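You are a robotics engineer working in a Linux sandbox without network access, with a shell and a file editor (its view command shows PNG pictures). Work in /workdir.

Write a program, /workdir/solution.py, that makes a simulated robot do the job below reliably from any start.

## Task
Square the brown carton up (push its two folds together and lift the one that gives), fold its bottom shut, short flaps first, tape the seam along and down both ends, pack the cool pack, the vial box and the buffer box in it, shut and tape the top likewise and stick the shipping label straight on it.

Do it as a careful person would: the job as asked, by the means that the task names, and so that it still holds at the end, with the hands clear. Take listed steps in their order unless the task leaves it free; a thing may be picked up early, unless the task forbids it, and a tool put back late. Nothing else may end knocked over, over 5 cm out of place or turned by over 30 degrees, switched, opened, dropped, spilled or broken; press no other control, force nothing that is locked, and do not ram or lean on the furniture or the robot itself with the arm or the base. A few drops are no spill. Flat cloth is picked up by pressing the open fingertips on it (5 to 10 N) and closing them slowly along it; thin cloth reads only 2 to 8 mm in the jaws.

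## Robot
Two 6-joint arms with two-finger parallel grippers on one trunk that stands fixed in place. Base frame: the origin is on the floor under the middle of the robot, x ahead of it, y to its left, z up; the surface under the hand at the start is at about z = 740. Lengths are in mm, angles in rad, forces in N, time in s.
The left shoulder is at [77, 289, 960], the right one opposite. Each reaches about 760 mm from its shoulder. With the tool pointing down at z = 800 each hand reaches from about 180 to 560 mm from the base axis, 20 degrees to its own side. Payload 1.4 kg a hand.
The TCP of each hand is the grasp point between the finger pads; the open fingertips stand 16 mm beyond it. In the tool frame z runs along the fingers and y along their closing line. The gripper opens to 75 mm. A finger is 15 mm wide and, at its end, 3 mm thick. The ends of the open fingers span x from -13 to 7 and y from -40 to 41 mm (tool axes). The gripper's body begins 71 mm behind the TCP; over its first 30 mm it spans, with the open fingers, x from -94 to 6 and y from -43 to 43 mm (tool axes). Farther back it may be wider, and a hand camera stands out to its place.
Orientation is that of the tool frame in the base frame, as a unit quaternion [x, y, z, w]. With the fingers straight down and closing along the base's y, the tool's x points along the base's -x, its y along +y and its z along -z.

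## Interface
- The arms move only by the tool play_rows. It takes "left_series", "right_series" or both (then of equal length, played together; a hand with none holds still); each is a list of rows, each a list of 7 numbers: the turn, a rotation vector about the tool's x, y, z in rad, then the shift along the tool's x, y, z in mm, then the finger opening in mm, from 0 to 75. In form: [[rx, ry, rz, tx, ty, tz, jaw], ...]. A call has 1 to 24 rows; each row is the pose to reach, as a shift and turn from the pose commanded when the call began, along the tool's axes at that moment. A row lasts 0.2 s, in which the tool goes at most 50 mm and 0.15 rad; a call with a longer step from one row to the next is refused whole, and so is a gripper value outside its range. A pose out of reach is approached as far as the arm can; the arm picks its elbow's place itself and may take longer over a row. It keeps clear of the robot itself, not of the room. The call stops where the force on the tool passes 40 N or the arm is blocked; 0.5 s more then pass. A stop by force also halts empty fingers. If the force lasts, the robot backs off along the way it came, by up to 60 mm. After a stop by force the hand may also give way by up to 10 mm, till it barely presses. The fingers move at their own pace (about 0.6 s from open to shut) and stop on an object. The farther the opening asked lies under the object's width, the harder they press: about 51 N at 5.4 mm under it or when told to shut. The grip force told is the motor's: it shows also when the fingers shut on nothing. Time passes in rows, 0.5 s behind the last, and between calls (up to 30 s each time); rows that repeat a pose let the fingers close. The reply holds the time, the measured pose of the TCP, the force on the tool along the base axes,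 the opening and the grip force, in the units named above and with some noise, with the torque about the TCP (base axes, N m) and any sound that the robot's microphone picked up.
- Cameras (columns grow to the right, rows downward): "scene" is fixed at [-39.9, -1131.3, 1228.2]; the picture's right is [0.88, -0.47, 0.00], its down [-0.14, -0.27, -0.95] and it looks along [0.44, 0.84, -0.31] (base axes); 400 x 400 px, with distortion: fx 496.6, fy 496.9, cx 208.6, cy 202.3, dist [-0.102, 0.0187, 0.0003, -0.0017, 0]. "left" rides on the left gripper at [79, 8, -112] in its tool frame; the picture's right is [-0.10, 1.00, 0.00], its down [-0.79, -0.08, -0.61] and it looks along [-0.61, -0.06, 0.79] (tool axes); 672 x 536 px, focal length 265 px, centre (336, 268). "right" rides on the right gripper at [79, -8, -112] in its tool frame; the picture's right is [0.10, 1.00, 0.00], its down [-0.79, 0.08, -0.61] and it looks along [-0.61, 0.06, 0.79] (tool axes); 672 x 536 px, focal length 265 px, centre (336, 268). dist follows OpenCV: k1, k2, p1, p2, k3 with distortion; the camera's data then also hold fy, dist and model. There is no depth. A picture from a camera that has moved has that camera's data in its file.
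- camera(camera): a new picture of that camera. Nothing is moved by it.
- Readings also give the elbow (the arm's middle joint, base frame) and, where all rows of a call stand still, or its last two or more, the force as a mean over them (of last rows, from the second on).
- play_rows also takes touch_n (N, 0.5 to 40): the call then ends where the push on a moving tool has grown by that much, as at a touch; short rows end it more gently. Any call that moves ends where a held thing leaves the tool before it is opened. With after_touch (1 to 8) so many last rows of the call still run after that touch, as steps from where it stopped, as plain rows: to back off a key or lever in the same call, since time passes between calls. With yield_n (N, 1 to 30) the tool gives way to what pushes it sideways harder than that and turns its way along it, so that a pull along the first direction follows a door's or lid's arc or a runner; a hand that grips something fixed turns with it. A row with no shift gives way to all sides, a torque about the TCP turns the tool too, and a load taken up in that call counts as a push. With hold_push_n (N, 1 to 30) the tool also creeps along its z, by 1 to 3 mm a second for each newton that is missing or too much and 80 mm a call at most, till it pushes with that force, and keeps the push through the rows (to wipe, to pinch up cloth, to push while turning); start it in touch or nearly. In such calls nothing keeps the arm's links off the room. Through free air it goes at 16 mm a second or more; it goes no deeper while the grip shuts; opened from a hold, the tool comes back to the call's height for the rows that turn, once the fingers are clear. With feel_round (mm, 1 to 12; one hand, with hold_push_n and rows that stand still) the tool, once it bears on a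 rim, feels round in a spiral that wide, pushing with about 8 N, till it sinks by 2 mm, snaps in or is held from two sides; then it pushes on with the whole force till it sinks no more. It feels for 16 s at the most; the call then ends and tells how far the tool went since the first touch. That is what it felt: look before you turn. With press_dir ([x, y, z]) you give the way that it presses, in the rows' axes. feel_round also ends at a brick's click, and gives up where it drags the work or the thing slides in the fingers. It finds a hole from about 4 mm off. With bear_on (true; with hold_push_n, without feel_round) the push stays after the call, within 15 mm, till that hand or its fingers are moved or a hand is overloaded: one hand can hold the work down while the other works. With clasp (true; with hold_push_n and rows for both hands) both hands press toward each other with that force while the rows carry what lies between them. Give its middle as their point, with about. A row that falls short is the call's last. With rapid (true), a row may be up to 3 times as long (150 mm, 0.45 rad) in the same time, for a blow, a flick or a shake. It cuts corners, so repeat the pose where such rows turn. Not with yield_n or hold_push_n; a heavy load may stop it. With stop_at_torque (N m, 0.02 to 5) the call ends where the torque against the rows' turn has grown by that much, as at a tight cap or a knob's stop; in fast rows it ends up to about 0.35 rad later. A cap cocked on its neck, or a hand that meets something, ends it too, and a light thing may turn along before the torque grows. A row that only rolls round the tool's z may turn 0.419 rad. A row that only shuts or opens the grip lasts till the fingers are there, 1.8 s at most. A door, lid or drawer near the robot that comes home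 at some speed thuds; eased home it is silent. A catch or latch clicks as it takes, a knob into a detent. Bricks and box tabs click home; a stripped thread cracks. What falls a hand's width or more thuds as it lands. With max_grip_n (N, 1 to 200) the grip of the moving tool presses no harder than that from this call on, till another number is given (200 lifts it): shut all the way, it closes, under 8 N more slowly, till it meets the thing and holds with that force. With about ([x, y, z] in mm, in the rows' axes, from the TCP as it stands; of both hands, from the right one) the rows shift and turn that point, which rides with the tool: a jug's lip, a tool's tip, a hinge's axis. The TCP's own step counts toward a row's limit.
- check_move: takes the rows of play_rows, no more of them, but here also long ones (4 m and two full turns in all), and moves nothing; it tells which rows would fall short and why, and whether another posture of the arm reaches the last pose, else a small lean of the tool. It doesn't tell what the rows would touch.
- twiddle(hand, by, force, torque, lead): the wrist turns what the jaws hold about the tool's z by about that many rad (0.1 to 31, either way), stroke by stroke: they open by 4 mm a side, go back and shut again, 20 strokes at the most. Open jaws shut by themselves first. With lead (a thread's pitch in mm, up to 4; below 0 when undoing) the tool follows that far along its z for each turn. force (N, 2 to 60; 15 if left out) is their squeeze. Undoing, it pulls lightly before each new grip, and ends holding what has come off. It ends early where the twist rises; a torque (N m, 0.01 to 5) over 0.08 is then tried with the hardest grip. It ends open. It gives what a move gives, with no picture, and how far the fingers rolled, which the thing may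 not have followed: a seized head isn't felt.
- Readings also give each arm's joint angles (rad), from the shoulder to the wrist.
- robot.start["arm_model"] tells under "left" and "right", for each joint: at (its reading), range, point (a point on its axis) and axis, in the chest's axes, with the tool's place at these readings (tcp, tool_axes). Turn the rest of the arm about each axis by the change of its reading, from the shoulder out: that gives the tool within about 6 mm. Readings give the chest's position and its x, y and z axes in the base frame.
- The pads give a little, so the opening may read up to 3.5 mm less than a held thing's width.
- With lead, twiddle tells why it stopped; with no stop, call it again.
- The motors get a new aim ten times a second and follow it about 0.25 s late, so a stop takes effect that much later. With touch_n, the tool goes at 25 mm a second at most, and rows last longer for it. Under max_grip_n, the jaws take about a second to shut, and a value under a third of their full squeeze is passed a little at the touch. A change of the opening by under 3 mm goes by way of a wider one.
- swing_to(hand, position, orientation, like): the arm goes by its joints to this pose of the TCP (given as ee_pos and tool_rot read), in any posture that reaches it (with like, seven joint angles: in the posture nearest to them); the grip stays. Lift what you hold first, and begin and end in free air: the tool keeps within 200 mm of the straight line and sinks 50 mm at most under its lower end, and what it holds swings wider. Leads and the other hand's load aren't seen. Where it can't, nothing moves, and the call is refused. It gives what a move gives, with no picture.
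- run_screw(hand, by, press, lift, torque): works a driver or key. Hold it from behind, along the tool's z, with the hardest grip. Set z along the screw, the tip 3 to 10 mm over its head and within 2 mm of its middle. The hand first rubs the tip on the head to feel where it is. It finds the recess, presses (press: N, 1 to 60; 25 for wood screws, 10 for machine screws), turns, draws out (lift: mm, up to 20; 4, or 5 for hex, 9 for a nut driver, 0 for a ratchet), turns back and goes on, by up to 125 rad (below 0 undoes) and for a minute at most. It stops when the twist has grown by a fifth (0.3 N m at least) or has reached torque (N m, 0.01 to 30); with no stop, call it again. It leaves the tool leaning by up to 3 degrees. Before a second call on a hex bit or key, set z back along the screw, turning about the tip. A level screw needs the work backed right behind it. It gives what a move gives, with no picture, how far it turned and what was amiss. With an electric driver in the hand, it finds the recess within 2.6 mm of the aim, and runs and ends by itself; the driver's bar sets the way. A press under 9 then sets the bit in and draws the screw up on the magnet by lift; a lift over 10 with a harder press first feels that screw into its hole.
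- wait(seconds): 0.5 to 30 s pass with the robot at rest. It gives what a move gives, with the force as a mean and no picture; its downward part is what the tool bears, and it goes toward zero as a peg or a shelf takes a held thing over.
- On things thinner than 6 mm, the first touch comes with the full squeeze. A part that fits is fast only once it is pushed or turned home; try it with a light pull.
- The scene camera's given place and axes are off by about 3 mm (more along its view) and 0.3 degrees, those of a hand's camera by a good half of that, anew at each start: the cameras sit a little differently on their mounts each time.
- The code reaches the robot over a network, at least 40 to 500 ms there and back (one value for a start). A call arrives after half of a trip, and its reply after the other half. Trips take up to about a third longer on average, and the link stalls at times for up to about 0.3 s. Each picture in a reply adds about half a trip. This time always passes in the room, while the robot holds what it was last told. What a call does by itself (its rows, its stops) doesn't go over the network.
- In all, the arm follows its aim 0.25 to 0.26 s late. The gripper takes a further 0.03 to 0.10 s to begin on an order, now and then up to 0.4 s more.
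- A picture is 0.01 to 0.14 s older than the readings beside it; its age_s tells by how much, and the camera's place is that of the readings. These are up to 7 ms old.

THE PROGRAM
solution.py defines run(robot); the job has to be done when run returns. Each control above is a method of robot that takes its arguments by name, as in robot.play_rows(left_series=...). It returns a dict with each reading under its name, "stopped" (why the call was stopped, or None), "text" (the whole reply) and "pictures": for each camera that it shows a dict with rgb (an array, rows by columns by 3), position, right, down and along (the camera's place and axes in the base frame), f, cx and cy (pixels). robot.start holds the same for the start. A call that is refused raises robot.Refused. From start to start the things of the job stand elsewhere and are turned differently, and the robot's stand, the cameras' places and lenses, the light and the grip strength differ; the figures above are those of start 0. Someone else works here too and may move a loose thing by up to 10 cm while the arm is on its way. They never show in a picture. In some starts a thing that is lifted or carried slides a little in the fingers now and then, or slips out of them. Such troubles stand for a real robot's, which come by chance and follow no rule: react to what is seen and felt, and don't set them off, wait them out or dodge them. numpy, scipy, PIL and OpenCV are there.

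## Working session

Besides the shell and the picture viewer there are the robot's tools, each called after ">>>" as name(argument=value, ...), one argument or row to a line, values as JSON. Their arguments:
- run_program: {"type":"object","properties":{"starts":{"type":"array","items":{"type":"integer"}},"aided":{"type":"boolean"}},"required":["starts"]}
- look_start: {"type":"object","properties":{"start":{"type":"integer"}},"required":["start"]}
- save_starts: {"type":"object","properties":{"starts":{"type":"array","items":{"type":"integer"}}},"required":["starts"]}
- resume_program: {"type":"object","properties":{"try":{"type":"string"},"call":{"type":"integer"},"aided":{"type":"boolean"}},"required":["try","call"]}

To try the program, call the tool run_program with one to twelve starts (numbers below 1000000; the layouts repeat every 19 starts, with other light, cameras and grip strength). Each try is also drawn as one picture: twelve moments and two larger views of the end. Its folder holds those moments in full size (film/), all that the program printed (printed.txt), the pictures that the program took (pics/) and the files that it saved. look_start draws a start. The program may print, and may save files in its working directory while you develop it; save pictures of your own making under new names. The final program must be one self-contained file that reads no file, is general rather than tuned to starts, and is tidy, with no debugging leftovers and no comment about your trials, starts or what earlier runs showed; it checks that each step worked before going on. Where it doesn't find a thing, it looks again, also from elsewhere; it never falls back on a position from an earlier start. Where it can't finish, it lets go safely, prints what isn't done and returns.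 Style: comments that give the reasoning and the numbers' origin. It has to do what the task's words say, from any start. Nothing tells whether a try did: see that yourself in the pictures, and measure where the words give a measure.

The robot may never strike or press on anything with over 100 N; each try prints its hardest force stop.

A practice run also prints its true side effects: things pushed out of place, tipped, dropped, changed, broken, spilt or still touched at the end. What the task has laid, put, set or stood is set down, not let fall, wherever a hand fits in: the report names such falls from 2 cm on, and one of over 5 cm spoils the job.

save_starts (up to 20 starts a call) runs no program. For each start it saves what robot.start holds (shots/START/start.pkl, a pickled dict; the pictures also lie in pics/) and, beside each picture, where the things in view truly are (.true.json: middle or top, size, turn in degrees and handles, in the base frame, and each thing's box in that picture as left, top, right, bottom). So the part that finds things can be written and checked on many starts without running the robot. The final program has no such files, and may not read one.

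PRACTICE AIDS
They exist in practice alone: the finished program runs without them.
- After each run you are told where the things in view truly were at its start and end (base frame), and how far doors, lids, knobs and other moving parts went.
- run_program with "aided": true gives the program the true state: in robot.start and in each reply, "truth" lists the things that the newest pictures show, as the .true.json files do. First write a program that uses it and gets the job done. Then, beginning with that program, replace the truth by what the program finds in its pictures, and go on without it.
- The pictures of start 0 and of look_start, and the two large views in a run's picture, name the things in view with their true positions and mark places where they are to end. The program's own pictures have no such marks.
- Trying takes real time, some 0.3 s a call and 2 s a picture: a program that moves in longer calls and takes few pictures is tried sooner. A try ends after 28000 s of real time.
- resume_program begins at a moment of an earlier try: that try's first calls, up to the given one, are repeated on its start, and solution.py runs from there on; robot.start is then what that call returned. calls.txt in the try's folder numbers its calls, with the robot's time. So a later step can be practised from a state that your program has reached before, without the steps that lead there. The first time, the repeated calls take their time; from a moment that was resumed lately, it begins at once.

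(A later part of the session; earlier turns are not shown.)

```bash
cd /workdir; cat dev/steps.py
```

```text
TIP=vec(-3,0,16)
def tr(b,k): return b.robot.truth['brown carton'+(' '+k if k else '')]
def lying_frame(b):
    t=tr(b,''); return Pose((*t['centre'][:2],TABLE),rz(rad(t['yaw']+90)))
def carry(a,q): return a.effort(q,(0,0,a.load[0]),a.load[1]) if getattr(a,'load',None) else 0
def drive(b,plans,jaws=None,**o):
    """plans: arm -> (poses, forces, at)"""
    rows={a:[] for a in plans}; bias={a:[] for a in plans}
    for a,(poses,forces,at) in plans.items():
        forces=np.broadcast_to(np.array(forces,float),(len(poses),3))
        for p,f in zip(poses,forces):
            q=a.errors.joints(p)
            if joint_room(q)<0: raise Failed(f'{a.hand} unreachable {p.p}')
            rows[a].append(q); bias[a].append(getattr(a,'b0',0)+a.effort(q,f,at)+carry(a,q))
    return b.play(rows,jaws,bias,**o)
def track(b,plans,chunk=2,gain=.6,most=8,free=None,jaws=None,lag=99,**o):
    """like drive, but between short calls adds the force that the lag shows to be missing (not along `free`)"""
    n=len(next(iter(plans.values()))[0])
    i=waits=0
    while i<n:
        part={a:(p[i:i+chunk] if not waits else [p[i:i+chunk][-1]]*len(p[i:i+chunk]),np.broadcast_to(np.array(f,float),(n,3))[i:i+chunk]+getattr(a,'fx',0),at) for a,(p,f,at) in plans.items()}
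        why=drive(b,part,jaws and {a:np.broadcast_to(j,n)[i:i+chunk] for a,j in jaws.items()},**o)
        if why: return why
        worst=0
        for a,(p,f,at) in part.items():
            T=np.array([load_torque(a.hand,a.q,forward(a.hand,a.q)@at,e) for e in np.eye(3)]); C=1000*(T/STIFFNESS)@T.T
            e=a.meant@at-a.pose@at
            if free is None: d=np.linalg.solve(C,e)
            else: U=np.linalg.svd([free])[2][1:]; d=U.T@np.linalg.solve(U@C@U.T,U@e)
            fx=getattr(a,'fx',0)+gain*d; a.fx=fx*min(1,most/np.linalg.norm(fx)); worst=max(worst,np.linalg.norm(e if free is None else U@e))
        if worst>lag and waits<3: waits+=1
        else: i+=chunk; waits=0
def both(b,lp,rp,step=30,jaws=None,**o):
    return b.play({b.left:b.left.line(lp,step),b.right:b.right.line(rp,step)},jaws,**o)
def relax(b,*arms):
    for a in arms: a.b0=np.zeros(6); a.bias=np.zeros(6); a.fx=np.zeros(3)
def leaning(F,p,side=0,back=0,spin=0,tip=TIP):
    R=ry(-rad(back))@rx(-rad(side))@rz(rad(spin))@DOWN
    return F@Pose(vec(*p)-R@tip,R)
def drag(b,G):
    L,R=b.left,b.right; F=lying_frame(b)
    def P(F,a,z):
        p=F@(0,-75+110*SIDE[a.hand],0); return leaning(Pose(),(p[0],p[1],TABLE+z),12*SIDE[a.hand],5)
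    b.play({a:a.arc(P(F,a,70)) for a in (L,R)},jaws={L:0,R:0}); both(b,[P(F,L,20)],[P(F,R,20)],15); b.settle(L,R); L.b0,R.b0=L.bias.copy(),R.bias.copy()
    drive(b,{a:([P(F,a,z) for z in (14,9,8,8,8)],[(0,0,-f) for f in (0,1,3,5,5)],TIP) for a in (L,R)})
    n=int(max(F.gap(G)[0]/10,F.gap(G)[1]/.05))+2; ts=np.r_[np.linspace(0,1,n)[1:],1,1]
    drive(b,{a:([P(F.toward(G,t),a,8) for t in ts],vec(0,0,-5)+2.5*unit(P(G,a,0).p-P(F,a,0).p),TIP) for a in (L,R)})
    drive(b,{a:([P(G,a,z) for z in (8,8,20,45,70)],[(0,0,-f) for f in (5,2,0,0,0)],TIP) for a in (L,R)}); relax(b,L,R); print('dragged',tr(b,'')['centre'],tr(b,'')['yaw'])
def square(b,peak=150):
    L,R=b.left,b.right; F=lying_frame(b)
    rp=lambda p,t=6,back=8:leaning(F,p,t,back)
    b.play({L:L.arc(leaning(F,(3,120,60),45)),R:R.arc(rp((3,-280,60)))},jaws={L:0,R:0})
    both(b,[leaning(F,(3,120,12),45)],[rp((3,-280,12))],15); b.settle(L,R)
    stop=lambda tilt=45,d=(0,0,0):leaning(F,vec(3,116,-1)+d,tilt)
    both(b,[stop()],[rp((3,-272,1))],4)
    L.b0,R.b0=L.bias.copy(),R.bias.copy()
    drive(b,{L:([stop()]*3,[(0,0,0),(0,0,-6),(0,0,-12)],TIP)})
    A=(F.inv()@(L.pose@TIP))[1]-5
    span=lambda:np.linalg.norm(L.pose@TIP-R.pose@TIP)
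    def go(poses,forces,at=TIP,ltilt=45,tag=''):
        forces=np.array(forces)
        drive(b,{R:(poses,forces@F.R.T,at),L:([stop(a) for a in np.ones(len(poses))*ltilt],[F.R@(0,-.7*f[1],-12) for f in forces],TIP)})
        if tag: show(b,R,tag=tag+' th %.1f span %.1f'%(th(b),span()))
    def lifted(ls,fs,tag=''):
        c=[rx(-rad(l))@vec(0,-376,0) for l in ls]
        go([rp(x+(3,A,1)) for x in c],[unit(-x)*f for x,f in zip(c,fs)],tag=tag)
    lifted([0]*4,[0,3,6,9]); lifted(np.linspace(0,8,8),[10]*8); lifted([8]*3,[13,16,16],'16'); last=span()
    for f in np.arange(19,35,3):
        lifted(8+vec(1.5,3,1.5,0,-1.5,0),[f]*6,str(f)); 
        if span()<last-4: break
        last=span()
    A=(F.inv()@(L.pose@TIP))[1]-5
    def fold(t): t=rad(t); return vec(3,A-220-150*np.cos(t),3.5+150*np.sin(t))
    def force(t):
        return vec(0,np.interp(t,(25,35,50,70,90,105,120,150),(13,11,8,6,4,2.5,1.5,0)),-np.interp(t,(10,25,50,70,90,105,120,150),(2,3,4,5,7,9,9,7)))
    ts=np.linspace(25,46,7); go([rp(fold(t)+(0,-6,-4)) for t in ts],[force(t) for t in ts],tag='46')
    ts=np.linspace(43,12,8); go([rp(fold(t)+(0,-6,-4)) for t in ts],[force(t)*k for t,k in zip(ts,np.linspace(.6,0,8))])
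    EDGE=vec(-28,0,-2)
    at=lambda t,off=0:finger(F,fold(t)+(-3,-3-off,2),np.interp(t,(30,105,150),(20,-8,-12)),-1,tip=EDGE)
    b.move(R,rp(fold(12)+(0,-25,10))); b.move(R,at(15,22)+(0,0,15),jaw=50); b.move(R,at(15,22),at(15,6),step=8); print('rest',th(b),tr(b,'')['centre'])
    def arc(ts,k=1):
        go([at(t) for t in ts],[force(t)*s for t,s in zip(ts,np.ones(len(ts))*k)],EDGE,np.interp(ts,(70,100),(45,50)),str(ts[-1]))
    arc([15]*4,[.2,.4,.6,.7])
    for a,c in ((17,46),(48,75),(78,108)): arc(np.arange(a,c+.1,3))
    b.play({L:L.line([stop(50,(0,25,8)),stop(50,(0,110,40)),stop(30,(0,130,130))],20)},biases={L:np.zeros(6)}); relax(b,L); print('free',th(b),tr(b,'')['centre'])
    for ts in (np.linspace(110,130,8),np.linspace(132,peak,8)):
        drive(b,{R:([at(t) for t in ts],[F.R@force(t) for t in ts],EDGE)}); show(b,R,tag='th %.1f %s'%(th(b),tr(b,'')['centre'])); print(F.inv()@(R.pose@EDGE))
    ts=np.linspace(peak,84,18); drive(b,{R:([at(t) for t in ts],[F.R@force(t)*np.interp(t,(95,peak),(0,.7)) for t in ts],EDGE)})
    relax(b,R); b.move(R,R.meant+F.R@(0,-20,20),R.meant+F.R@(0,-60,70)); print('rest',carton_truth(b))
def clasp_pose(hand,C,phi,gap=0,beta=32):
    """C: frame at the middle between the end walls, y along the box"""
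    s=SIDE[hand]; back=ry(rad(phi))@vec(0,s*np.cos(rad(beta)),np.sin(rad(beta)))
    R=axes(-back,vec(0,-s,0))
    return C@Pose(vec(0,s*(113.5+gap),0)-R@(-9,0,16),R)
def quarter(b,C,C2,top=165):
    L,R=b.left,b.right; arms=(L,R)
    P=lambda C,phi,gap=0:[clasp_pose(a.hand,C,phi,gap) for a in arms]
    a0,a1=-56,34
    u=P(C+(0,0,110),a0,45); b.play({L:L.arc(u[0]),R:R.arc(u[1])},jaws={L:75,R:75})
    u,v=P(C,a0,35),P(C,a0,10); both(b,[u[0],v[0]],[u[1],v[1]]); b.settle(L,R); L.b0,R.b0=L.bias.copy(),R.bias.copy()
    def go(seq):
        drive(b,{a:([clasp_pose(a.hand,c,phi,gap) for c,phi,gap,f in seq],[c.R@(0,-SIDE[a.hand]*f,0) for c,phi,gap,f in seq],TIP) for a in arms}); show(b,L,R)
    go([(C,a0,g,f) for g,f in ((6,0),(2,0),(0,2),(0,4),(0,6),(0,7),(0,7))])
    H=Pose((*C.p[:2],TABLE+top),C.R); H2=Pose((*C2.p[:2],TABLE+top),C2.R)
    go([(C.toward(H,t),a0,0,7) for t in np.linspace(.1,1,6)]+[(H.toward(H2,t),a0+90*t,0,7) for t in np.linspace(.05,1,16)]); print(carton_truth(b))
    go([(H2.toward(C2+(0,0,-3),t),a1,0,7) for t in np.linspace(.15,1,8)])
    go([(C2,a1,g,f) for g,f in ((0,4),(0,1),(5,0),(15,0),(35,0))]); relax(b,L,R)
    u=P(C2+(0,0,60),a1-25,60); both(b,[u[0]],[u[1]]); print(carton_truth(b))
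def finger(B,p,lean,side,out=None,tip=TIP):
    """hand leaning to its side by lean, the camera outward; tip at p in frame B"""
    R=rx(-side*rad(lean))@axes(-Z,side*Y)
    return B@Pose(vec(*p)-R@tip,R)
def box_frame(b):
    l,r=vec(*tr(b,'left wall')['centre']),vec(*tr(b,'right wall')['centre']); d=l-r; return Pose((l+r)/2+(0,0,47),rz(wrap(np.arctan2(d[1],d[0])-np.pi/2,np.pi)))
def flaps(b,end): return [tr(b,f'{k} {end} flap')['now'] for k in ('left','right','front','back')]
def short_flaps(b,B,peak,end,t0=0,hold=0,r=52):
    """B: frame in the middle of the open face at the short flaps' hinge height"""
    L,R=b.left,b.right; arms=(L,R); AT=vec(4,0,15)
    def at(a,t,off=0):
        s=SIDE[a.hand]; t=rad(t); d=3.5+off
        return finger(B,(0,s*(110-r*np.sin(t)+d*np.cos(t)),r*np.cos(t)+d*np.sin(t)),np.interp(deg(t),(100,150),(32,22)),s,tip=AT)
    def force(a,t,k):
        f=k*np.interp(t,(t0,t0+45),(.5,3)); t=rad(min(t,110)); return B.R@(0,-SIDE[a.hand]*f*np.cos(t),-f*np.sin(t))
    b.play({a:a.arc(a.eased(at(a,0,25)+(0,0,20))) for a in arms},jaws={L:30,R:30}); both(b,[at(L,t0,15)],[at(R,t0,15)],15); b.settle(L,R); L.b0,R.b0=L.bias.copy(),R.bias.copy()
    def go(ts,k=1):
        drive(b,{a:([at(a,t) for t in ts],[force(a,t,k) for t in ts],AT) for a in arms})
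    for a,c in ((t0,min(peak,70)),(min(peak,70),peak)):
        if c>a: go(np.linspace(a,c,int((c-a)/5)+2))
    print('peak',flaps(b,end),end=' ')
    while hold>0: b.take(b.robot.wait(seconds=min(hold,30))); hold-=30
    go(np.linspace(peak,max(peak-70,0),12),0)
    relax(b,L,R); both(b,[L.eased(at(L,0,25)+(0,0,20))],[R.eased(at(R,0,25)+(0,0,20))]); print('rest',flaps(b,end))
def bar_axes(az,slope,roll): return rz(rad(az))@ry(rad(slope))@rx(rad(roll))@ry(-rad(45))@axes(-Z,X)
def flap_point(s,t,r,d,y):
    t=rad(t); return vec(s*(75-r*np.sin(t)+d*np.cos(t)),y,3.7+r*np.cos(t)+d*np.sin(t))
ON=vec(-37,0,-11)
def long_flaps(b,B,end,held=False,yn=68,yf=-10):
    L,R=b.left,b.right; MID=vec(-50,0,-24); AT={L:ON,R:vec(6,10,-16)}
    st=lambda:f'{flaps(b,end)} {th(b)} {box_frame(b).p} {deg(box_frame(b).yaw):.1f}'
    def bar(z,y=0):
        Q=rz(rad(22))@rx(rad(45))@axes(-Z,Y); return B@Pose(vec(2,y+8,z)-Q@MID,Q)
    def at(a,t,off=0):
        if a is L: Q=bar_axes(np.interp(t,(65,88),(-128,-135)),np.interp(t,(45,72,88),(17,12,4)),np.interp(t,(50,80),(35,28)))
        else: Q=ry(-rad(np.interp(t,(45,72),(39,43))))@rx(rad(40))@axes(-Z,-Y)
        s=-SIDE[a.hand]; return B@Pose(flap_point(s,t,75.8,2,yn if a is L else yf)+(s*off*.3,0,off)-Q@AT[a],Q)
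    def force(a,t):
        return B.R@(SIDE[a.hand]*np.interp(t,(0,12,30,50,75),(2,4.5+(a is R),3+(a is R),2,0)),0,-np.interp(t,(0,30,50,75,90),(8,8,6,6,16 if a is L else 5))-(a is R))
    def go(ts,*arms):
        track(b,{a:([at(a,t) for t in ts],[force(a,t) for t in ts],AT[a]) for a in arms},chunk=3,gain=.5,most=4,free=Z); show(b,*arms,tag=f'{ts[-1]} '+st()+str([a.fx for a in arms]))
        if any(flaps(b,end)[2+(a is R)]<ts[-1]-25 for a in arms): raise Failed('jam')
    def touch(*arms): drive(b,{a:([at(a,0,o) for o in (8,3,0,0,0)],[force(a,0)*k*vec(k,1,1) for k in (0,.1,.4,.7,1)],AT[a]) for a in arms}); print('touch',st())
    if held:
        b.play({R:R.arc(R.eased(bar(85,-170))),L:L.arc(L.eased(at(L,0,25)+(0,90,10)))},jaws={L:0,R:0})
        both(b,[L.eased(at(L,0,22)+(0,20,0)),at(L,0,14)],[R.eased(bar(75,-30)),bar(45)],20); b.settle(L,R); L.b0,R.b0=L.bias.copy(),R.bias.copy()
        zs=np.linspace(40,-18,10); drive(b,{R:([bar(z) for z in zs],[(0,0,-f) for f in np.interp(zs,(-18,25),(9,0))],MID)}); show(b,R,tag=st())
        touch(L); go(np.linspace(2,44,13),L)
        b.play({R:R.line([bar(0),bar(12,-5),bar(16,-110),R.eased(bar(30,-190)),R.eased(bar(85,-200))],15)},biases={R:np.zeros(6)}); relax(b,R); print('bar out',st())
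        b.swing(R,R.eased(at(R,0,30)+(0,-110,15))); b.move(R,R.eased(at(R,0,30)),at(R,0,14),step=20); b.settle(R); R.b0=R.bias.copy()
        touch(R); go(np.linspace(2,44,10),R)
    else:
        b.play({a:a.arc(a.eased(at(a,0,30)+(0,100*SIDE[a.hand],15))) for a in (L,R)},jaws={L:0,R:0})
        both(b,[L.eased(at(L,0,30)),at(L,0,14)],[R.eased(at(R,0,30)),at(R,0,14)],20); b.settle(L,R); L.b0,R.b0=L.bias.copy(),R.bias.copy()
        touch(L,R); go(np.linspace(2,20,6),L,R); go(np.linspace(24,44,6),L,R)
    go(np.linspace(48,76,9),L,R); L.fx*=0; R.fx*=0
    ts=np.r_[np.linspace(78,90,6),90,90]; drive(b,{L:([at(L,t) for t in ts],[force(L,t) for t in ts],ON),R:([at(R,min(t,82)) for t in ts],(0,0,-4),AT[R])}); print(st())
    drive(b,{R:([at(R,82,o) for o in (0,5,15,30)],[(0,0,-f) for f in (2,0,0,0)],TIP)}); relax(b,R); b.move(R,R.eased(R.meant+(0,-160,40))); show(b,L,tag=st())
def gun_frame(b):
    t=b.robot.truth['red tape gun']; return Pose((*t['centre'][:2],TABLE),rz(rad(t['yaw'])))
CARRY=Pose((-76,-18,28),DOWN); GRIP=Pose((-38,-18,28),axes(-Z,X)); ROLLER=vec(143,-52,29); NOSE=GRIP.inv()@ROLLER; RR=11.5
def gun_at(B,y,z,al,x=0):
    """tool pose with the roller's middle at (x,y,z) of frame B and the handle raised by al toward +y"""
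    c,s=np.cos(rad(al)),np.sin(rad(al)); Q=np.array([[0,-c,-s],[0,-s,c],[-1,0,0]]).T
    return B@Pose(vec(x,y,z)-Q@ROLLER,Q)@GRIP
def pick_gun(b,grip):
    R=b.right; P=gun_frame(b)@grip
    b.swing(R,R.eased(P+(0,0,120)),jaw=60); snap(b,'right'); P=gun_frame(b)@grip; b.move(R,P+(0,0,45)); b.settle(R); b.move(R,P,step=12); b.settle(R); b.fingers(R,0,rows=5); show(b,R,tag='grip')
    b.move(R,P+(0,0,30),step=6); b.move(R,P+(0,0,90),step=20); show(b,R,tag='lifted'); snap(b,'right'); gun_truth(b,grip)
def gun_truth(b,grip):
    t=b.robot.truth['red tape gun']; G=(b.right.pose@grip.inv()).inv(); print('gun',t['yaw'],t['tilt'],G@t['centre']-(0,0,29),G@t['handles'][0]-(-93,-17,29))
def put_gun(b,G,grip):
    R=b.right; P=G@grip; b.move(R,P+(0,0,90)); b.move(R,P+(0,0,25),step=20); b.move(R,P+(0,0,0),step=6); show(b,R,tag='put'); b.fingers(R,60); b.move(R,P+(0,0,110))
GUN_LOAD=(6.0,GRIP.inv()@vec(15,-5,25))
def roller(b,B): return B.inv()@(b.right.pose@NOSE)
def roll(b,B,seq,tag=''):
    """seq: (y,z,alpha,fy,fz)"""
    R=b.right; why=drive(b,{R:([gun_at(B,y,z,al) for y,z,al,fy,fz in seq],[B.R@(0,fy,fz) for y,z,al,fy,fz in seq],NOSE)})
    C=box_frame(b); print(f'#{b.robot.base+b.robot.n}',tag,vec(*seq[-1]),'at',roller(b,B),'F',R.force,'T',R.torque,'w%.1f'%R.width,'box',C.p,'%.1f'%deg(C.yaw),tr(b,'')['tilt'],flaps(b,MEMO.get('end','bottom'))[2:],why or '',*[f'{k}:{v}' for k,v in b.reply.items() if 'sound' in k or 'hear' in k])
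def view_pose(a,eye,target,row=150,rolls=None):
    M=a.errors.mount(); ray=M.R@unit((0,row-267.5,264.8)); d=unit(vec(*target)-eye); best=None
    for r in rad(np.arange(-180,180,10) if rolls is None else vec(*rolls)):
        Q=rot(d*r)@axes(d,-Z+1e-3*-X)@axes(ray,X).T; P=Pose(vec(*eye)-Q@M.p,Q); s=min(a.room(P),.4)-.1*abs(r)
        if best is None or s>best[0]: best=(s,P)
    return best[1]
def look(b,a,eye,target,row=150,jaw=75):
    P=view_pose(a,vec(*eye),target,row); b.swing(a,P,jaw=jaw); return snap(b,a.hand)
def rollq(b,B,seq):
    R=b.right; why=drive(b,{R:([gun_at(B,y,z,al) for y,z,al,fy,fz in seq],[B.R@(0,fy,fz) for y,z,al,fy,fz in seq],NOSE)})
    if why: raise Failed(why)
    return str(b.reply.get('heard',''))
def alpha(b,B):
    x=(B.inv()@b.right.pose@GRIP.inv()).R[:,0]; return deg(np.arctan2(-x[2],-x[1]))%360
def glide(b,P,n=None):
    R=b.right; g=R.meant.gap(P); n=n or int(max(g[0]/25,g[1]/.09))+2; return drive(b,{R:([R.meant.toward(P,t) for t in np.linspace(0,1,n)[1:]],(0,0,0),NOSE)})
def regrip(dx):
    global GRIP,NOSE,GUN_LOAD
    GRIP=Pose((-38-dx,-18,28),axes(-Z,X)); NOSE=GRIP.inv()@ROLLER; GUN_LOAD=(6.0,GRIP.inv()@vec(15,-5,25))
```

```bash
cd /workdir; cat src/a_motion.py; cat dev/devlib.py
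```

```text
import itertools

import cv2
import numpy as np
from scipy import ndimage, sparse
from scipy.spatial.transform import Rotation

# ------------------------------------------------------------------ geometry

TABLE = 740.0
X, Y, Z = np.eye(3)
SIDE = {'left': 1.0, 'right': -1.0}
OTHER = {'left': 'right', 'right': 'left'}


class Failed(Exception):
    """A step did not work and cannot be mended where it stands."""


def vec(*values):
    return np.array(values, float)


def unit(v):
    v = np.asarray(v, float)
    return v / (np.linalg.norm(v, axis=-1, keepdims=True) + 1e-12)


def rx(a):
    c, s = np.cos(a), np.sin(a)
    return np.array([[1, 0, 0], [0, c, -s], [0, s, c]])


def ry(a):
    c, s = np.cos(a), np.sin(a)
    return np.array([[c, 0, s], [0, 1, 0], [-s, 0, c]])


def rz(a):
    c, s = np.cos(a), np.sin(a)
    return np.array([[c, -s, 0], [s, c, 0], [0, 0, 1]])


def rot(v):
    return cv2.Rodrigues(np.asarray(v, float))[0]


def rotvec(R):
    return Rotation.from_matrix(R).as_rotvec()


def wrap(a, period=2 * np.pi):
    return (a + period / 2) % period - period / 2


rad, deg = np.radians, np.degrees


class Pose:
    """A rigid frame: origin p, axes in the columns of R."""

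    def __init__(self, p=(0, 0, 0), R=np.eye(3)):
        self.p, self.R = np.array(p, float), np.array(R, float)

    def __matmul__(self, other):
        if isinstance(other, Pose):
            return Pose(self.p + self.R @ other.p, self.R @ other.R)
        return self.p + np.asarray(other, float) @ self.R.T

    def __add__(self, shift):
        return Pose(self.p + shift, self.R)

    def inv(self):
        return Pose(-self.R.T @ self.p, self.R.T)

    def turned(self, turn, about):
        Q = rot(turn)
        return Pose(about + Q @ (self.p - about), Q @ self.R)

    def toward(self, other, t):
        return Pose(self.p + t * (other.p - self.p), rot(t * rotvec(other.R @ self.R.T)) @ self.R)

    def gap(self, other):
        return np.linalg.norm(self.p - other.p), np.linalg.norm(rotvec(other.R @ self.R.T))

    @property
    def yaw(self):
        return np.arctan2(self.R[1, 0], self.R[0, 0])


def axes(z, x):
    """Tool axes with the fingers along z and the camera's side as near to x as can be."""
    z = unit(z)
    y = unit(np.cross(z, x))
    return np.column_stack([np.cross(y, z), y, z])


DOWN = axes(-Z, -X)

# ---------------------------------------------------------------- kinematics
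# Link lengths and joint ranges are those of robot.start["arm_model"] with all joints turned
# back to zero. Its third joint is fixed and left out here.

Q_LOW = vec(-2.583, -1.535, 0.035, -1.535, 0.035, -2.059)
Q_HIGH = vec(3.019, 2.059, 3.054, 1.535, 3.106, 2.059)
WRIST_TO_TCP = vec(44, 0, 166.3)


def arm_base(hand):
    return vec(60, 300 * SIDE[hand], 960)


def chain(hand, q):
    """Shoulder, elbow, wrist pitch joint and wrist centre, and the pose of the TCP."""
    s = SIDE[hand]
    R = rz(-s * q[0])
    points = [arm_base(hand) + 20 * R[:, 0]]
    for angle, link in zip(q[1:4], ((0, 0, 264), (-60, 0, 245), (0, 0, 74))):
        R = R @ ry(angle)
        points.append(points[-1] + R @ link)
    R = R @ rx(-s * q[4]) @ ry(q[5]) @ rx(s * np.pi / 2)
    return points, Pose(points[-1] + R @ WRIST_TO_TCP, R)


def forward(hand, q):
    return chain(hand, q)[1]


def inverse(hand, pose):
    """Joint angles in the elbow-up posture, or None where the pose is too far away."""
    s = SIDE[hand]
    w = pose.p - pose.R @ WRIST_TO_TCP - arm_base(hand)
    yaw = np.arctan2(w[1], w[0])
    M = rz(-yaw) @ pose.R @ rx(-s * np.pi / 2)
    pitch = np.arctan2(-s * M[0, 1], -s * M[2, 1])
    x, z = np.hypot(w[0], w[1]) - 20 - 74 * np.sin(pitch), w[2] - 74 * np.cos(pitch)
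    upper, fore = 264.0, np.hypot(60, 245)
    c = (x * x + z * z - upper ** 2 - fore ** 2) / (2 * upper * fore)
    if abs(c) > 1:
        return None
    bend = np.arccos(c)
    shoulder = np.arctan2(x, z) - np.arctan2(fore * np.sin(bend), upper + fore * c)
    elbow = bend + np.arctan2(60, 245)
    return vec(-s * yaw, shoulder, elbow, wrap(pitch - shoulder - elbow),
               np.arccos(np.clip(M[1, 1], -1, 1)), np.arctan2(-s * M[1, 0], s * M[1, 2]))


def joint_room(q):
    """How far (rad) the posture is from a joint's limit or from the stretched elbow."""
    if q is None:
        return -1.0
    return min((q - Q_LOW).min(), (Q_HIGH - q).min(), (q[2] - 0.24) / 2)


def jacobian(hand, q):
    """TCP shift (m) and turn (rad) for each joint's rad."""
    s = SIDE[hand]
    points, tcp = chain(hand, q)
    plane = rz(-s * q[0])
    joint_axes = [-s * Z] + [plane[:, 1]] * 3 + [-s * (plane @ ry(q[1:4].sum()))[:, 0], -s * tcp.R[:, 2]]
    origins = [arm_base(hand)] + points + [points[3]]
    a = np.array(joint_axes)
    return np.vstack([np.cross(a, (tcp.p - np.array(origins)) / 1000).T, a.T])


def load_torque(hand, q, point, force):
    """Joint torques (N m) that a force (N) at a point makes."""
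    J = jacobian(hand, q)
    return J[:3].T @ force + J[3:].T @ np.cross((point - forward(hand, q).p) / 1000, force)


def gravity_torque(hand, q):
    """Rough joint torques from the arm's own weight; the calibration fits their scale."""
    points, tcp = chain(hand, q)
    J = jacobian(hand, q)
    torque = np.zeros(6)
    for kg, place, joints in ((1.2, (points[0] + points[1]) / 2, 2), (1.0, (points[1] + points[2]) / 2, 3),
                              (0.45, points[3], 4), (0.4, points[3] + 30 * tcp.R[:, 2], 5),
                              (0.7, tcp @ (-40, 0, -85), 6)):
        force = -9.81 * kg * Z
        torque[:joints] += (J[:3].T @ force + J[3:].T @ np.cross((place - tcp.p) / 1000, force))[:joints]
    return torque


# Where a hand camera sits in its tool frame (the task's figures, to one more digit).
def camera_mount(hand):
    s = SIDE[hand]
    u, _, v = np.linalg.svd([[-0.0975 * s, -0.787, -0.6093], [0.9952, -0.077 * s, -0.0597 * s],
                             [0, -0.6122, 0.7907]])
    return Pose((79.2, 7.6 * s, -112.5), u @ v)


MOUNT = {hand: camera_mount(hand) for hand in SIDE}


class ArmErrors:
    """How the true arm differs from its readings, in mm and mrad: the turn and shift of the
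    camera on its mount and of the arm's foot, and for each joint an offset, a sag for each
    N m of weight, and a play toward the last motion and toward the weight."""

    def __init__(self, hand):
        self.hand, self.x = hand, np.zeros(36)

    def foot(self):
        return (Pose() + self.x[9:12]).turned(self.x[6:9] / 1000, arm_base(self.hand) + self.x[9:12])

    def slack(self, weight, lean):
        offset, sag, play, droop = self.x[12:].reshape(4, 6)
        return (offset + sag * weight + play * lean + droop * np.tanh(weight / 0.1)) / 1000

    def tool(self, q, lean=0.0, weight=None):
        weight = gravity_torque(self.hand, q) if weight is None else weight
        return self.foot() @ forward(self.hand, q + self.slack(weight, lean))

    def mount(self):
        nominal = MOUNT[self.hand]
        return Pose(nominal.p + self.x[3:6], rot(self.x[:3] / 1000) @ nominal.R)

    def joints(self, pose):
        """The readings at which the tool truly has this pose."""
        q = inverse(self.hand, self.foot().inv() @ pose)
        return None if q is None else q - self.slack(gravity_torque(self.hand, q), 0.0)


# -------------------------------------------------------------------- motion

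# Each joint comes to rest this far (rad) short of its aim, from friction.
FRICTION = vec(4.0, 12.0, 12.0, 8.0, 7.5, 6.5) / 1000
# The joints' stiffness (N m / rad), from the force readings against the lag behind the aim.
STIFFNESS = vec(80, 75, 80, 17, 13, 12)
OPEN = 75.0


class Arm:
    def __init__(self, hand, reply):
        self.hand, self.errors = hand, ArmErrors(hand)
        self.read(reply)
        self.aim = self.q.copy()        # joints of the commanded pose
        self.goal = self.q.copy()       # joints that the arm is meant to have
        self.lean = np.zeros(6)         # -1..1: the side on which each joint's friction is taken up
        self.bias = np.zeros(6)         # extra aim that makes up for loads
        self.jaw = float(np.clip(self.width, 0, OPEN))

    def read(self, reply):
        get = lambda name: np.array(reply[f'{self.hand}_{name}'], float)
        self.q = np.delete(get('joint angles'), 2)
        self.force, self.torque = get('ft_force'), get('ft_torque')
        if f'{self.hand}_mean force' in reply:
            self.force = get('mean force')
        self.width, self.grip = float(get('width')), float(get('grip_force'))

    @property
    def pose(self):
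        return self.errors.tool(self.q, self.lean)

    @property
    def meant(self):
        return self.errors.tool(self.goal)

    def room(self, pose):
        return joint_room(self.errors.joints(pose))

    def eased(self, pose, room=0.08):
        """The pose, with the wrist leaned toward the shoulder as far as reaching it needs."""
        axis = unit(np.cross(pose.p - arm_base(self.hand), Z))
        for lean in rad(np.arange(0, 61, 4)):
            leaned = pose.turned(axis * lean, pose.p)
            if self.room(leaned) > room:
                return leaned
        return pose

    def effort(self, q, force, at=(0, 0, 0)):
        """The extra aim with which the tool's point `at` exerts a force (N) without giving way."""
        return load_torque(self.hand, q, forward(self.hand, q) @ at, np.asarray(force, float)) / STIFFNESS

    def line(self, poses, step=30.0, turn=0.11):
        """Joint rows that take the tool straight from pose to pose."""
        rows, last = [], self.meant
        for pose in poses:
            far, angle = last.gap(pose)
            n = max(1, int(np.ceil(max(far / step, angle / turn) - 1e-6)))
            for t in np.arange(1, n + 1) / n:
                q = self.errors.joints(last.toward(pose, t))
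                if joint_room(q) < 0:
                    raise Failed(f'the {self.hand} arm does not reach {np.round(pose.p)}')
                rows.append(q)
            last = pose
        return rows

    def arc(self, pose):
        """Joint rows that take the tool to a pose by turning all joints evenly."""
        q = self.errors.joints(pose)
        if joint_room(q) < 0:
            raise Failed(f'the {self.hand} arm does not reach {np.round(pose.p)}')
        n = max(1, int(np.ceil(np.abs(q - self.goal).max() / 0.1)))
        return list(np.linspace(self.goal, q, n + 1)[1:])


class Body:
    """Both arms, moved in true coordinates."""

    def __init__(self, robot):
        self.robot = robot
        self.arms = {hand: Arm(hand, robot.start) for hand in SIDE}
        self.left, self.right = self.arms['left'], self.arms['right']
        self.reply = robot.start

    def take(self, reply):
        self.reply = reply
        for arm in self.arms.values():
            arm.read(reply)
        return reply

    def anchor(self, arm):
        """The commanded pose is not among the readings, so command the present one anew."""
        pose = forward(arm.hand, arm.q)
        self.take(self.robot.swing_to(
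            hand=arm.hand, position=pose.p.tolist(), like=np.insert(arm.q, 2, 0).tolist(),
            orientation=Rotation.from_matrix(pose.R).as_quat().tolist()))
        arm.aim = inverse(arm.hand, pose)
        arm.goal, arm.lean, arm.bias = arm.aim.copy(), np.zeros(6), np.zeros(6)

    def play(self, paths, jaws=None, biases=None, **options):
        """Plays joint rows ({arm: rows}) together. jaws gives an arm's opening and biases its
        load allowance, as one value or one for each row. Returns why it stopped, or None."""
        count = max(len(rows) for rows in paths.values())

        def per_row(values, dims):
            values = np.array(values, float)
            values = values[None] if values.ndim < dims else values
            at = np.linspace(0, len(values) - 1, count) if len(values) > 1 else np.zeros(count)
            low = np.floor(at).astype(int)
            part = (at - low).reshape((-1,) + (1,) * (dims - 1))
            return values[low] * (1 - part) + values[np.minimum(low + 1, len(values) - 1)] * part

        plans = {}
        for arm, rows in paths.items():
            goals = per_row(rows, 2)
            jaw = per_row((jaws or {}).get(arm, arm.jaw), 1)
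            bias = per_row((biases or {}).get(arm, arm.bias), 2)
            lean, last, plan = arm.lean, arm.goal, [np.r_[arm.aim, arm.goal, arm.lean, arm.bias, arm.jaw]]
            for goal, extra, opening in zip(goals, bias, jaw):
                lean = np.clip(lean + (goal - last) / 0.002, -1, 1)
                aim = np.clip(goal + FRICTION * lean + extra, Q_LOW + 0.002, Q_HIGH - 0.002)
                plan.append(np.r_[aim, goal, lean, extra, opening])
                last = goal
            plans[arm] = np.array(plan)

        # Split any row that would pass the limits of 50 mm and 0.15 rad.
        steps = {arm: [] for arm in plans}
        for i in range(count):
            gaps = [forward(arm.hand, plan[i, :6]).gap(forward(arm.hand, plan[i + 1, :6]))
                    for arm, plan in plans.items()]
            n = int(np.max(np.array(gaps) / (46, 0.138))) + 1
            for arm, plan in plans.items():
                part = np.linspace(plan[i], plan[i + 1], n + 1)[1:]
                part[:, 24] = plan[i + 1, 24]
                steps[arm] += list(part)

        total = len(next(iter(steps.values())))
        for part in np.array_split(np.arange(total), -(-total // 24)):
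            series = {}
            for arm in plans:
                start = forward(arm.hand, arm.aim).inv()
                rows = [(start @ forward(arm.hand, steps[arm][i][:6]), steps[arm][i][24]) for i in part]
                series[arm.hand + '_series'] = [[*map(float, rotvec(pose.R)), *map(float, pose.p), float(jaw)]
                                                for pose, jaw in rows]
            reply = self.take(self.robot.play_rows(**series, **options))
            for arm in plans:
                last = steps[arm][part[-1]]
                arm.aim, arm.goal, arm.lean, arm.bias = last[:24].reshape(4, 6).copy()
                arm.jaw = last[24]
            why = reply['stopped'] or next((key for key in reply if 'out of reach' in key), None)
            if why:
                for arm in plans:
                    self.anchor(arm)
                return why
        return None

    def move(self, arm, *poses, step=30.0, turn=0.11, jaw=None, **options):
        jaws = None if jaw is None else {arm: jaw}
        return self.play({arm: arm.line(poses, step, turn)}, jaws, **options)

    def swing(self, arm, pose, jaw=None):
        return self.play({arm: arm.arc(pose)}, None if jaw is None else {arm: jaw})

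    def fingers(self, arm, jaw, rows=3, **options):
        return self.play({arm: [arm.goal] * rows}, {arm: jaw}, **options)

    def settle(self, *arms, within=1.2, tries=3):
        """In free air: take up what friction and load have left of the way to the goal."""
        for _ in range(tries):
            off = [arm for arm in arms if max(arm.pose.gap(arm.meant) / vec(within, within / 120)) > 1]
            if not off:
                return
            for arm in off:
                miss = arm.goal - arm.q
                lean = np.where(np.abs(miss) > 0.0015, np.sign(miss), arm.lean)
                arm.bias = arm.bias + np.where(lean * arm.lean > 0.5, miss, 0.5 * miss)
                arm.lean = lean
            self.play({arm: [arm.goal] * 2 for arm in off})
import pickle, os, time
np.set_printoptions(precision=1,suppress=True,linewidth=170)
class Spy:
    """logs calls"""
    def __init__(s,robot): s.r=robot; s.start=robot.start; s.Refused=robot.Refused; s.log=[]; s.n=0; s.truth={}; s.note(robot.start,'start',{})
    def note(s,r,name,k):
        for t in r.get('truth') or []: s.truth[t['name']]=t
        d=dict(r); d['pictures']={c:{a:b for a,b in p.items() if a!='rgb'} for c,p in r.get('pictures',{}).items()}; d['call']=(name,k); s.log.append(d)
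    body=None; base=0
    def keep(s):
        if s.body: STATES[s.base+s.n]={h:{k:np.copy(v) for k,v in vars(a).items() if k in('aim','goal','lean','bias','jaw','b0','fx')} for h,a in s.body.arms.items()}|{'truth':dict(s.truth),'memo':dict(MEMO)}
    def __getattr__(s,name):
        def f(**k):
            s.keep(); r=getattr(s.r,name)(**k); s.n+=1; s.note(r,name,k); [print('!!',s.base+s.n,a,r[a]) for a in r if 'leant' in a or 'out of reach' in a]; return r
        return f
SHOTS=[]; STATES={}; MEMO={}
def snap(b,cam,tag=''):
    r=b.robot.camera(camera=cam); p=r['pictures'][cam]
    v=dict(cam=cam,rgb=p['rgb'],f=p['f'],tag=tag,truth=r.get('truth'),raw={a:x for a,x in p.items() if a!='rgb'},tools={h:(a.pose.p,a.pose.R,a.width) for h,a in b.arms.items()})
    P=Pose(p['position'],np.array([p['right'],p['down'],p['along']]).T)
    if cam!='scene':
        a=b.arms[cam]; u,_,w=np.linalg.svd(P.R); P.R=u@w
        q=inverse(cam,P@MOUNT[cam].inv()); v['q']=q; v['lean']=a.lean.copy(); P=a.errors.tool(q,a.lean)@a.errors.mount()
    v['c'],v['R']=P.p,P.R; SHOTS.append(v); return v
def carton_truth(b):
    T=b.robot.truth; o=[]
    for k in ('left wall','back wall','right wall'):
        if 'brown carton '+k in T: o.append('%s %.1f'%(k[0],T['brown carton '+k]['now']))
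    for e in ('bottom','top'):
        o.append(e+' '+' '.join('%s%d'%(k[0],T[f'brown carton {k} {e} flap']['now']) for k in ('left','right','front','back') if f'brown carton {k} {e} flap' in T))
    for k in ('brown carton','brown carton inside'):
        if k in T: t=T[k]; o.append('%s %s y%d t%s'%(k[6:],t.get('centre',t.get('top')),t['yaw'],t.get('tilt')))
    return ' | '.join(o)
def show(b,*arms,tag=''):
    for a in arms:
        print(f"#{b.robot.base+b.robot.n} {tag} {a.hand[0]} at",a.pose.p,'off',a.pose.p-a.meant.p,'turn',deg(rotvec(a.pose.R@a.meant.R.T)),'F',a.force,'w %.1f g %.0f'%(a.width,a.grip),b.reply['stopped'] or '',*[f'{k}:{v}' for k,v in b.reply.items() if 'sound' in k or 'hear' in k])
def begin(robot,cal='3',anchor=True,call=0,run=None):
    b=Body(Spy(robot)); b.robot.body=b; b.robot.base=call
    if run:
        S=pickle.load(open(f'/workdir/runs/{run}/states.pkl','rb'))[call]; anchor=False
        for h,a in b.arms.items(): vars(a).update(S[h]); a.jaw=float(a.jaw)
        b.robot.truth=S['truth']|b.robot.truth; MEMO.update(S['memo'])
    x=pickle.load(open(f'/workdir/tmp/cal_{cal}.pkl','rb'))
    for h in SIDE: b.arms[h].errors.x=x[h].copy()
    if anchor:
        for a in b.arms.values(): b.anchor(a)
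    return b
def finish(b):
    b.robot.keep(); pickle.dump(STATES,open('states.pkl','wb')); print('last call',b.robot.base+b.robot.n)
    pickle.dump(b.robot.log,open('log.pkl','wb')); pickle.dump(SHOTS,open('shots.pkl','wb'))
def ortho(v,x0,x1,y0,y1,z,s=2,F=None):
    """picture: up = +x, left = +y (of frame F)"""
    xs=np.arange(x1,x0,-1/s);ys=np.arange(y1,y0,-1/s);A,B=np.meshgrid(xs,ys,indexing='ij')
    W=np.dstack([A,B,np.full_like(A,z)]); W=W if F is None else F@W
    P=(W-v['c'])@v['R'];uv=P[...,:2]/np.maximum(P[...,2:],1)*v['f']+[335.5,267.5]
    return cv2.remap(v['rgb'],uv.astype(np.float32),None,cv2.INTER_CUBIC)
def th(b): return b.robot.truth['brown carton left wall']['now']
def tilted(F,p,tilt,side,tip=(-3,0,16),spin=0):
    """tool leaning to `side` (+1 left) by tilt deg, its tip at p in frame F"""
    R=rx(-side*rad(tilt))@rz(rad(spin))@DOWN
    return F@Pose(vec(*p)-R@tip,R)
def shift_item(b,name,dst,yaw2):
    L=b.left
    P=lambda p,y,z:Pose((p[0],p[1],z),rz(rad(y))@DOWN)
    for k in range(3):
        t=b.robot.truth[name]; src=t['centre']; yaw=wrap(t['yaw'],180)
        b.swing(L,P(src,yaw,860),jaw=75); snap(b,'left')
        if np.allclose(src,b.robot.truth[name]['centre'],atol=2): break
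    b.move(L,P(src,yaw,800)); b.settle(L); b.move(L,P(src,yaw,764),step=12); b.fingers(L,0,rows=5,max_grip_n=25); show(b,L)
    b.move(L,P(src,yaw,840),P(dst,yaw2,840)); b.move(L,P(dst,yaw2,764),step=15); b.fingers(L,75,max_grip_n=200); b.move(L,P(dst,yaw2,860))
```

>>> resume_program(
  try="051_start7",
  call=188,
  aided=true,
)

```text
start 7: the program ran to its end; ended at 374 s after 15 calls; force stops 0; side effects: sample carton back bottom is still touched; sample carton front bottom is still touched; sh gun is still touched; picture: runs/056_start7/film.png
truly, at the start (base frame, mm): brown carton middle [415.0, 75.0, 742.0], turned -90.0 degrees; cool pack middle [554.0, 380.0, 752.0], turned 157.0 degrees; brown carton inside top [370.0, 75.0, 818.0], turned -90.0 degrees; vial box middle [370.0, 260.0, 760.0], turned -2.0 degrees; buffer box middle [502.0, 255.0, 758.0], turned -47.0 degrees; shipping label middle [600.0, -225.0, 815.0], turned -90.0 degrees; brown carton back bottom flap middle [326.0, -75.0, 751.0], turned to 0.0 degrees (shut 90.0, open 0.0); brown carton left bottom flap middle [330.0, 110.0, 748.0], turned to 0.0 degrees (shut 90.0, open 0.0); brown carton back wall middle [415.0, -75.0, 751.0], turned to 178.0 degrees (shut 90.0, open 0.0); brown carton front bottom flap middle [326.0, 75.0, 742.0], turned to 0.0 degrees (shut 90.0, open 0.0); brown carton left wall middle [415.0, 110.0, 748.0], turned to 2.0 degrees (shut 90.0, open 0.0); brown carton back top flap middle [504.0, -75.0, 751.0], turned to 0.0 degrees (shut 90.0, open 0.0); brown carton left top flap middle [500.0, 110.0, 748.0], turned to 0.0 degrees (shut 90.0, open 0.0); brown carton front top flap middle [504.0, 75.0, 742.0], turned to 0.0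 degrees (shut 90.0, open 0.0); red tape gun middle [439.0, -351.0, 769.0], turned 10.0 degrees; label feeder middle [626.0, -225.0, 777.0], turned -90.0 degrees
truly, at the end (base frame, mm): brown carton middle [311.0, 0.0, 866.0], turned -90.0 degrees; cool pack middle [554.0, 380.0, 752.0], turned 157.0 degrees; brown carton inside top [388.0, 0.0, 911.0], turned -90.0 degrees; vial box middle [300.0, 448.0, 760.0], turned 0.0 degrees; buffer box middle [429.0, 452.0, 758.0], turned 1.0 degrees; shipping label middle [600.0, -225.0, 815.0], turned -90.0 degrees; brown carton front bottom flap middle [349.0, 0.0, 917.0], turned to 90.5 degrees (shut 90.0, open 0.0); brown carton back bottom flap middle [426.0, -2.0, 917.0], turned to 90.5 degrees (shut 90.0, open 0.0); brown carton left bottom flap middle [387.0, 73.0, 911.0], turned to 92.9 degrees (shut 90.0, open 0.0); red tape gun middle [370.0, -203.0, 999.0], turned 179.0 degrees; brown carton back wall middle [465.0, -2.0, 866.0], turned to 90.7 degrees (shut 90.0, open 0.0); brown carton left wall middle [388.0, 111.0, 866.0], turned to 89.3 degrees (shut 90.0, open 0.0); brown carton front top flap middle [311.0, 0.0, 778.0], turned to -0.1 degrees (shut 90.0, open 0.0); brown carton back top flap middle [464.0, -2.0, 778.0], turned to 0.6 degrees (shut 90.0, open 0.0); brown carton left top flap middle [388.0, 111.0, 782.0], turned to 0.0 degrees (shut 90.0, open 0.0); brown carton right top flap middle [388.0, -113.0, 782.0], turned to -0.0 degrees (shut 90.0, open 0.0)
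truly, parts that move: brown carton back bottom flap turns from 90 (shut) to 0 (open) degrees: 0 at the start, 0 to 90.5 on the way, 90.5 at the end; brown carton left bottom flap turns from 90 (shut) to 0 (open) degrees: 0 at the start, 0 to 93 on the way, 92.9 at the end; brown carton back wall turns from 90 (shut) to 0 (open) degrees: 178 at the start, 90.7 to 178 on the way, 90.7 at the end; brown carton front bottom flap turns from 90 (shut) to 0 (open) degrees: 0 at the start, 0 to 90.5 on the way, 90.5 at the end; brown carton left wall turns from 90 (shut) to 0 (open) degrees: 2 at the start, 2 to 89.3 on the way, 89.3 at the end; brown carton back top flap turns from 90 (shut) to 0 (open) degrees: 0 at the start, 0 to 1.2 on the way, 0.6 at the end; brown carton left top flap turns from 90 (shut) to 0 (open) degrees: 0 at the start, 0 to 0 on the way, 0 at the end; brown carton front top flap turns from 90 (shut) to 0 (open) degrees: 0 at the start, -0.7 to 0 on the way, -0.1 at the end
dx 6.805116174646855 22.0
#196  l at [384.7  16.7 928.2] off [-4.7  2.2 -6.9] turn [0.3 1.7 0. ] F [-3.1  1.7 24.4] w 0.4 g 44 
al 96 f 3  [  -0.6 -123.3  -52.1] [-1.3 -3.3 -9.6] [388.5  -1.  913. ]
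al 96 f 5  [  -1.7 -121.8  -32.4] [ 0.  -3.5 -8.8] [388.5  -1.  913. ]
Failed('stopped in row 7 (right hand): the arm was blocked; the commanded pose is now the measured one')
last call 203
```

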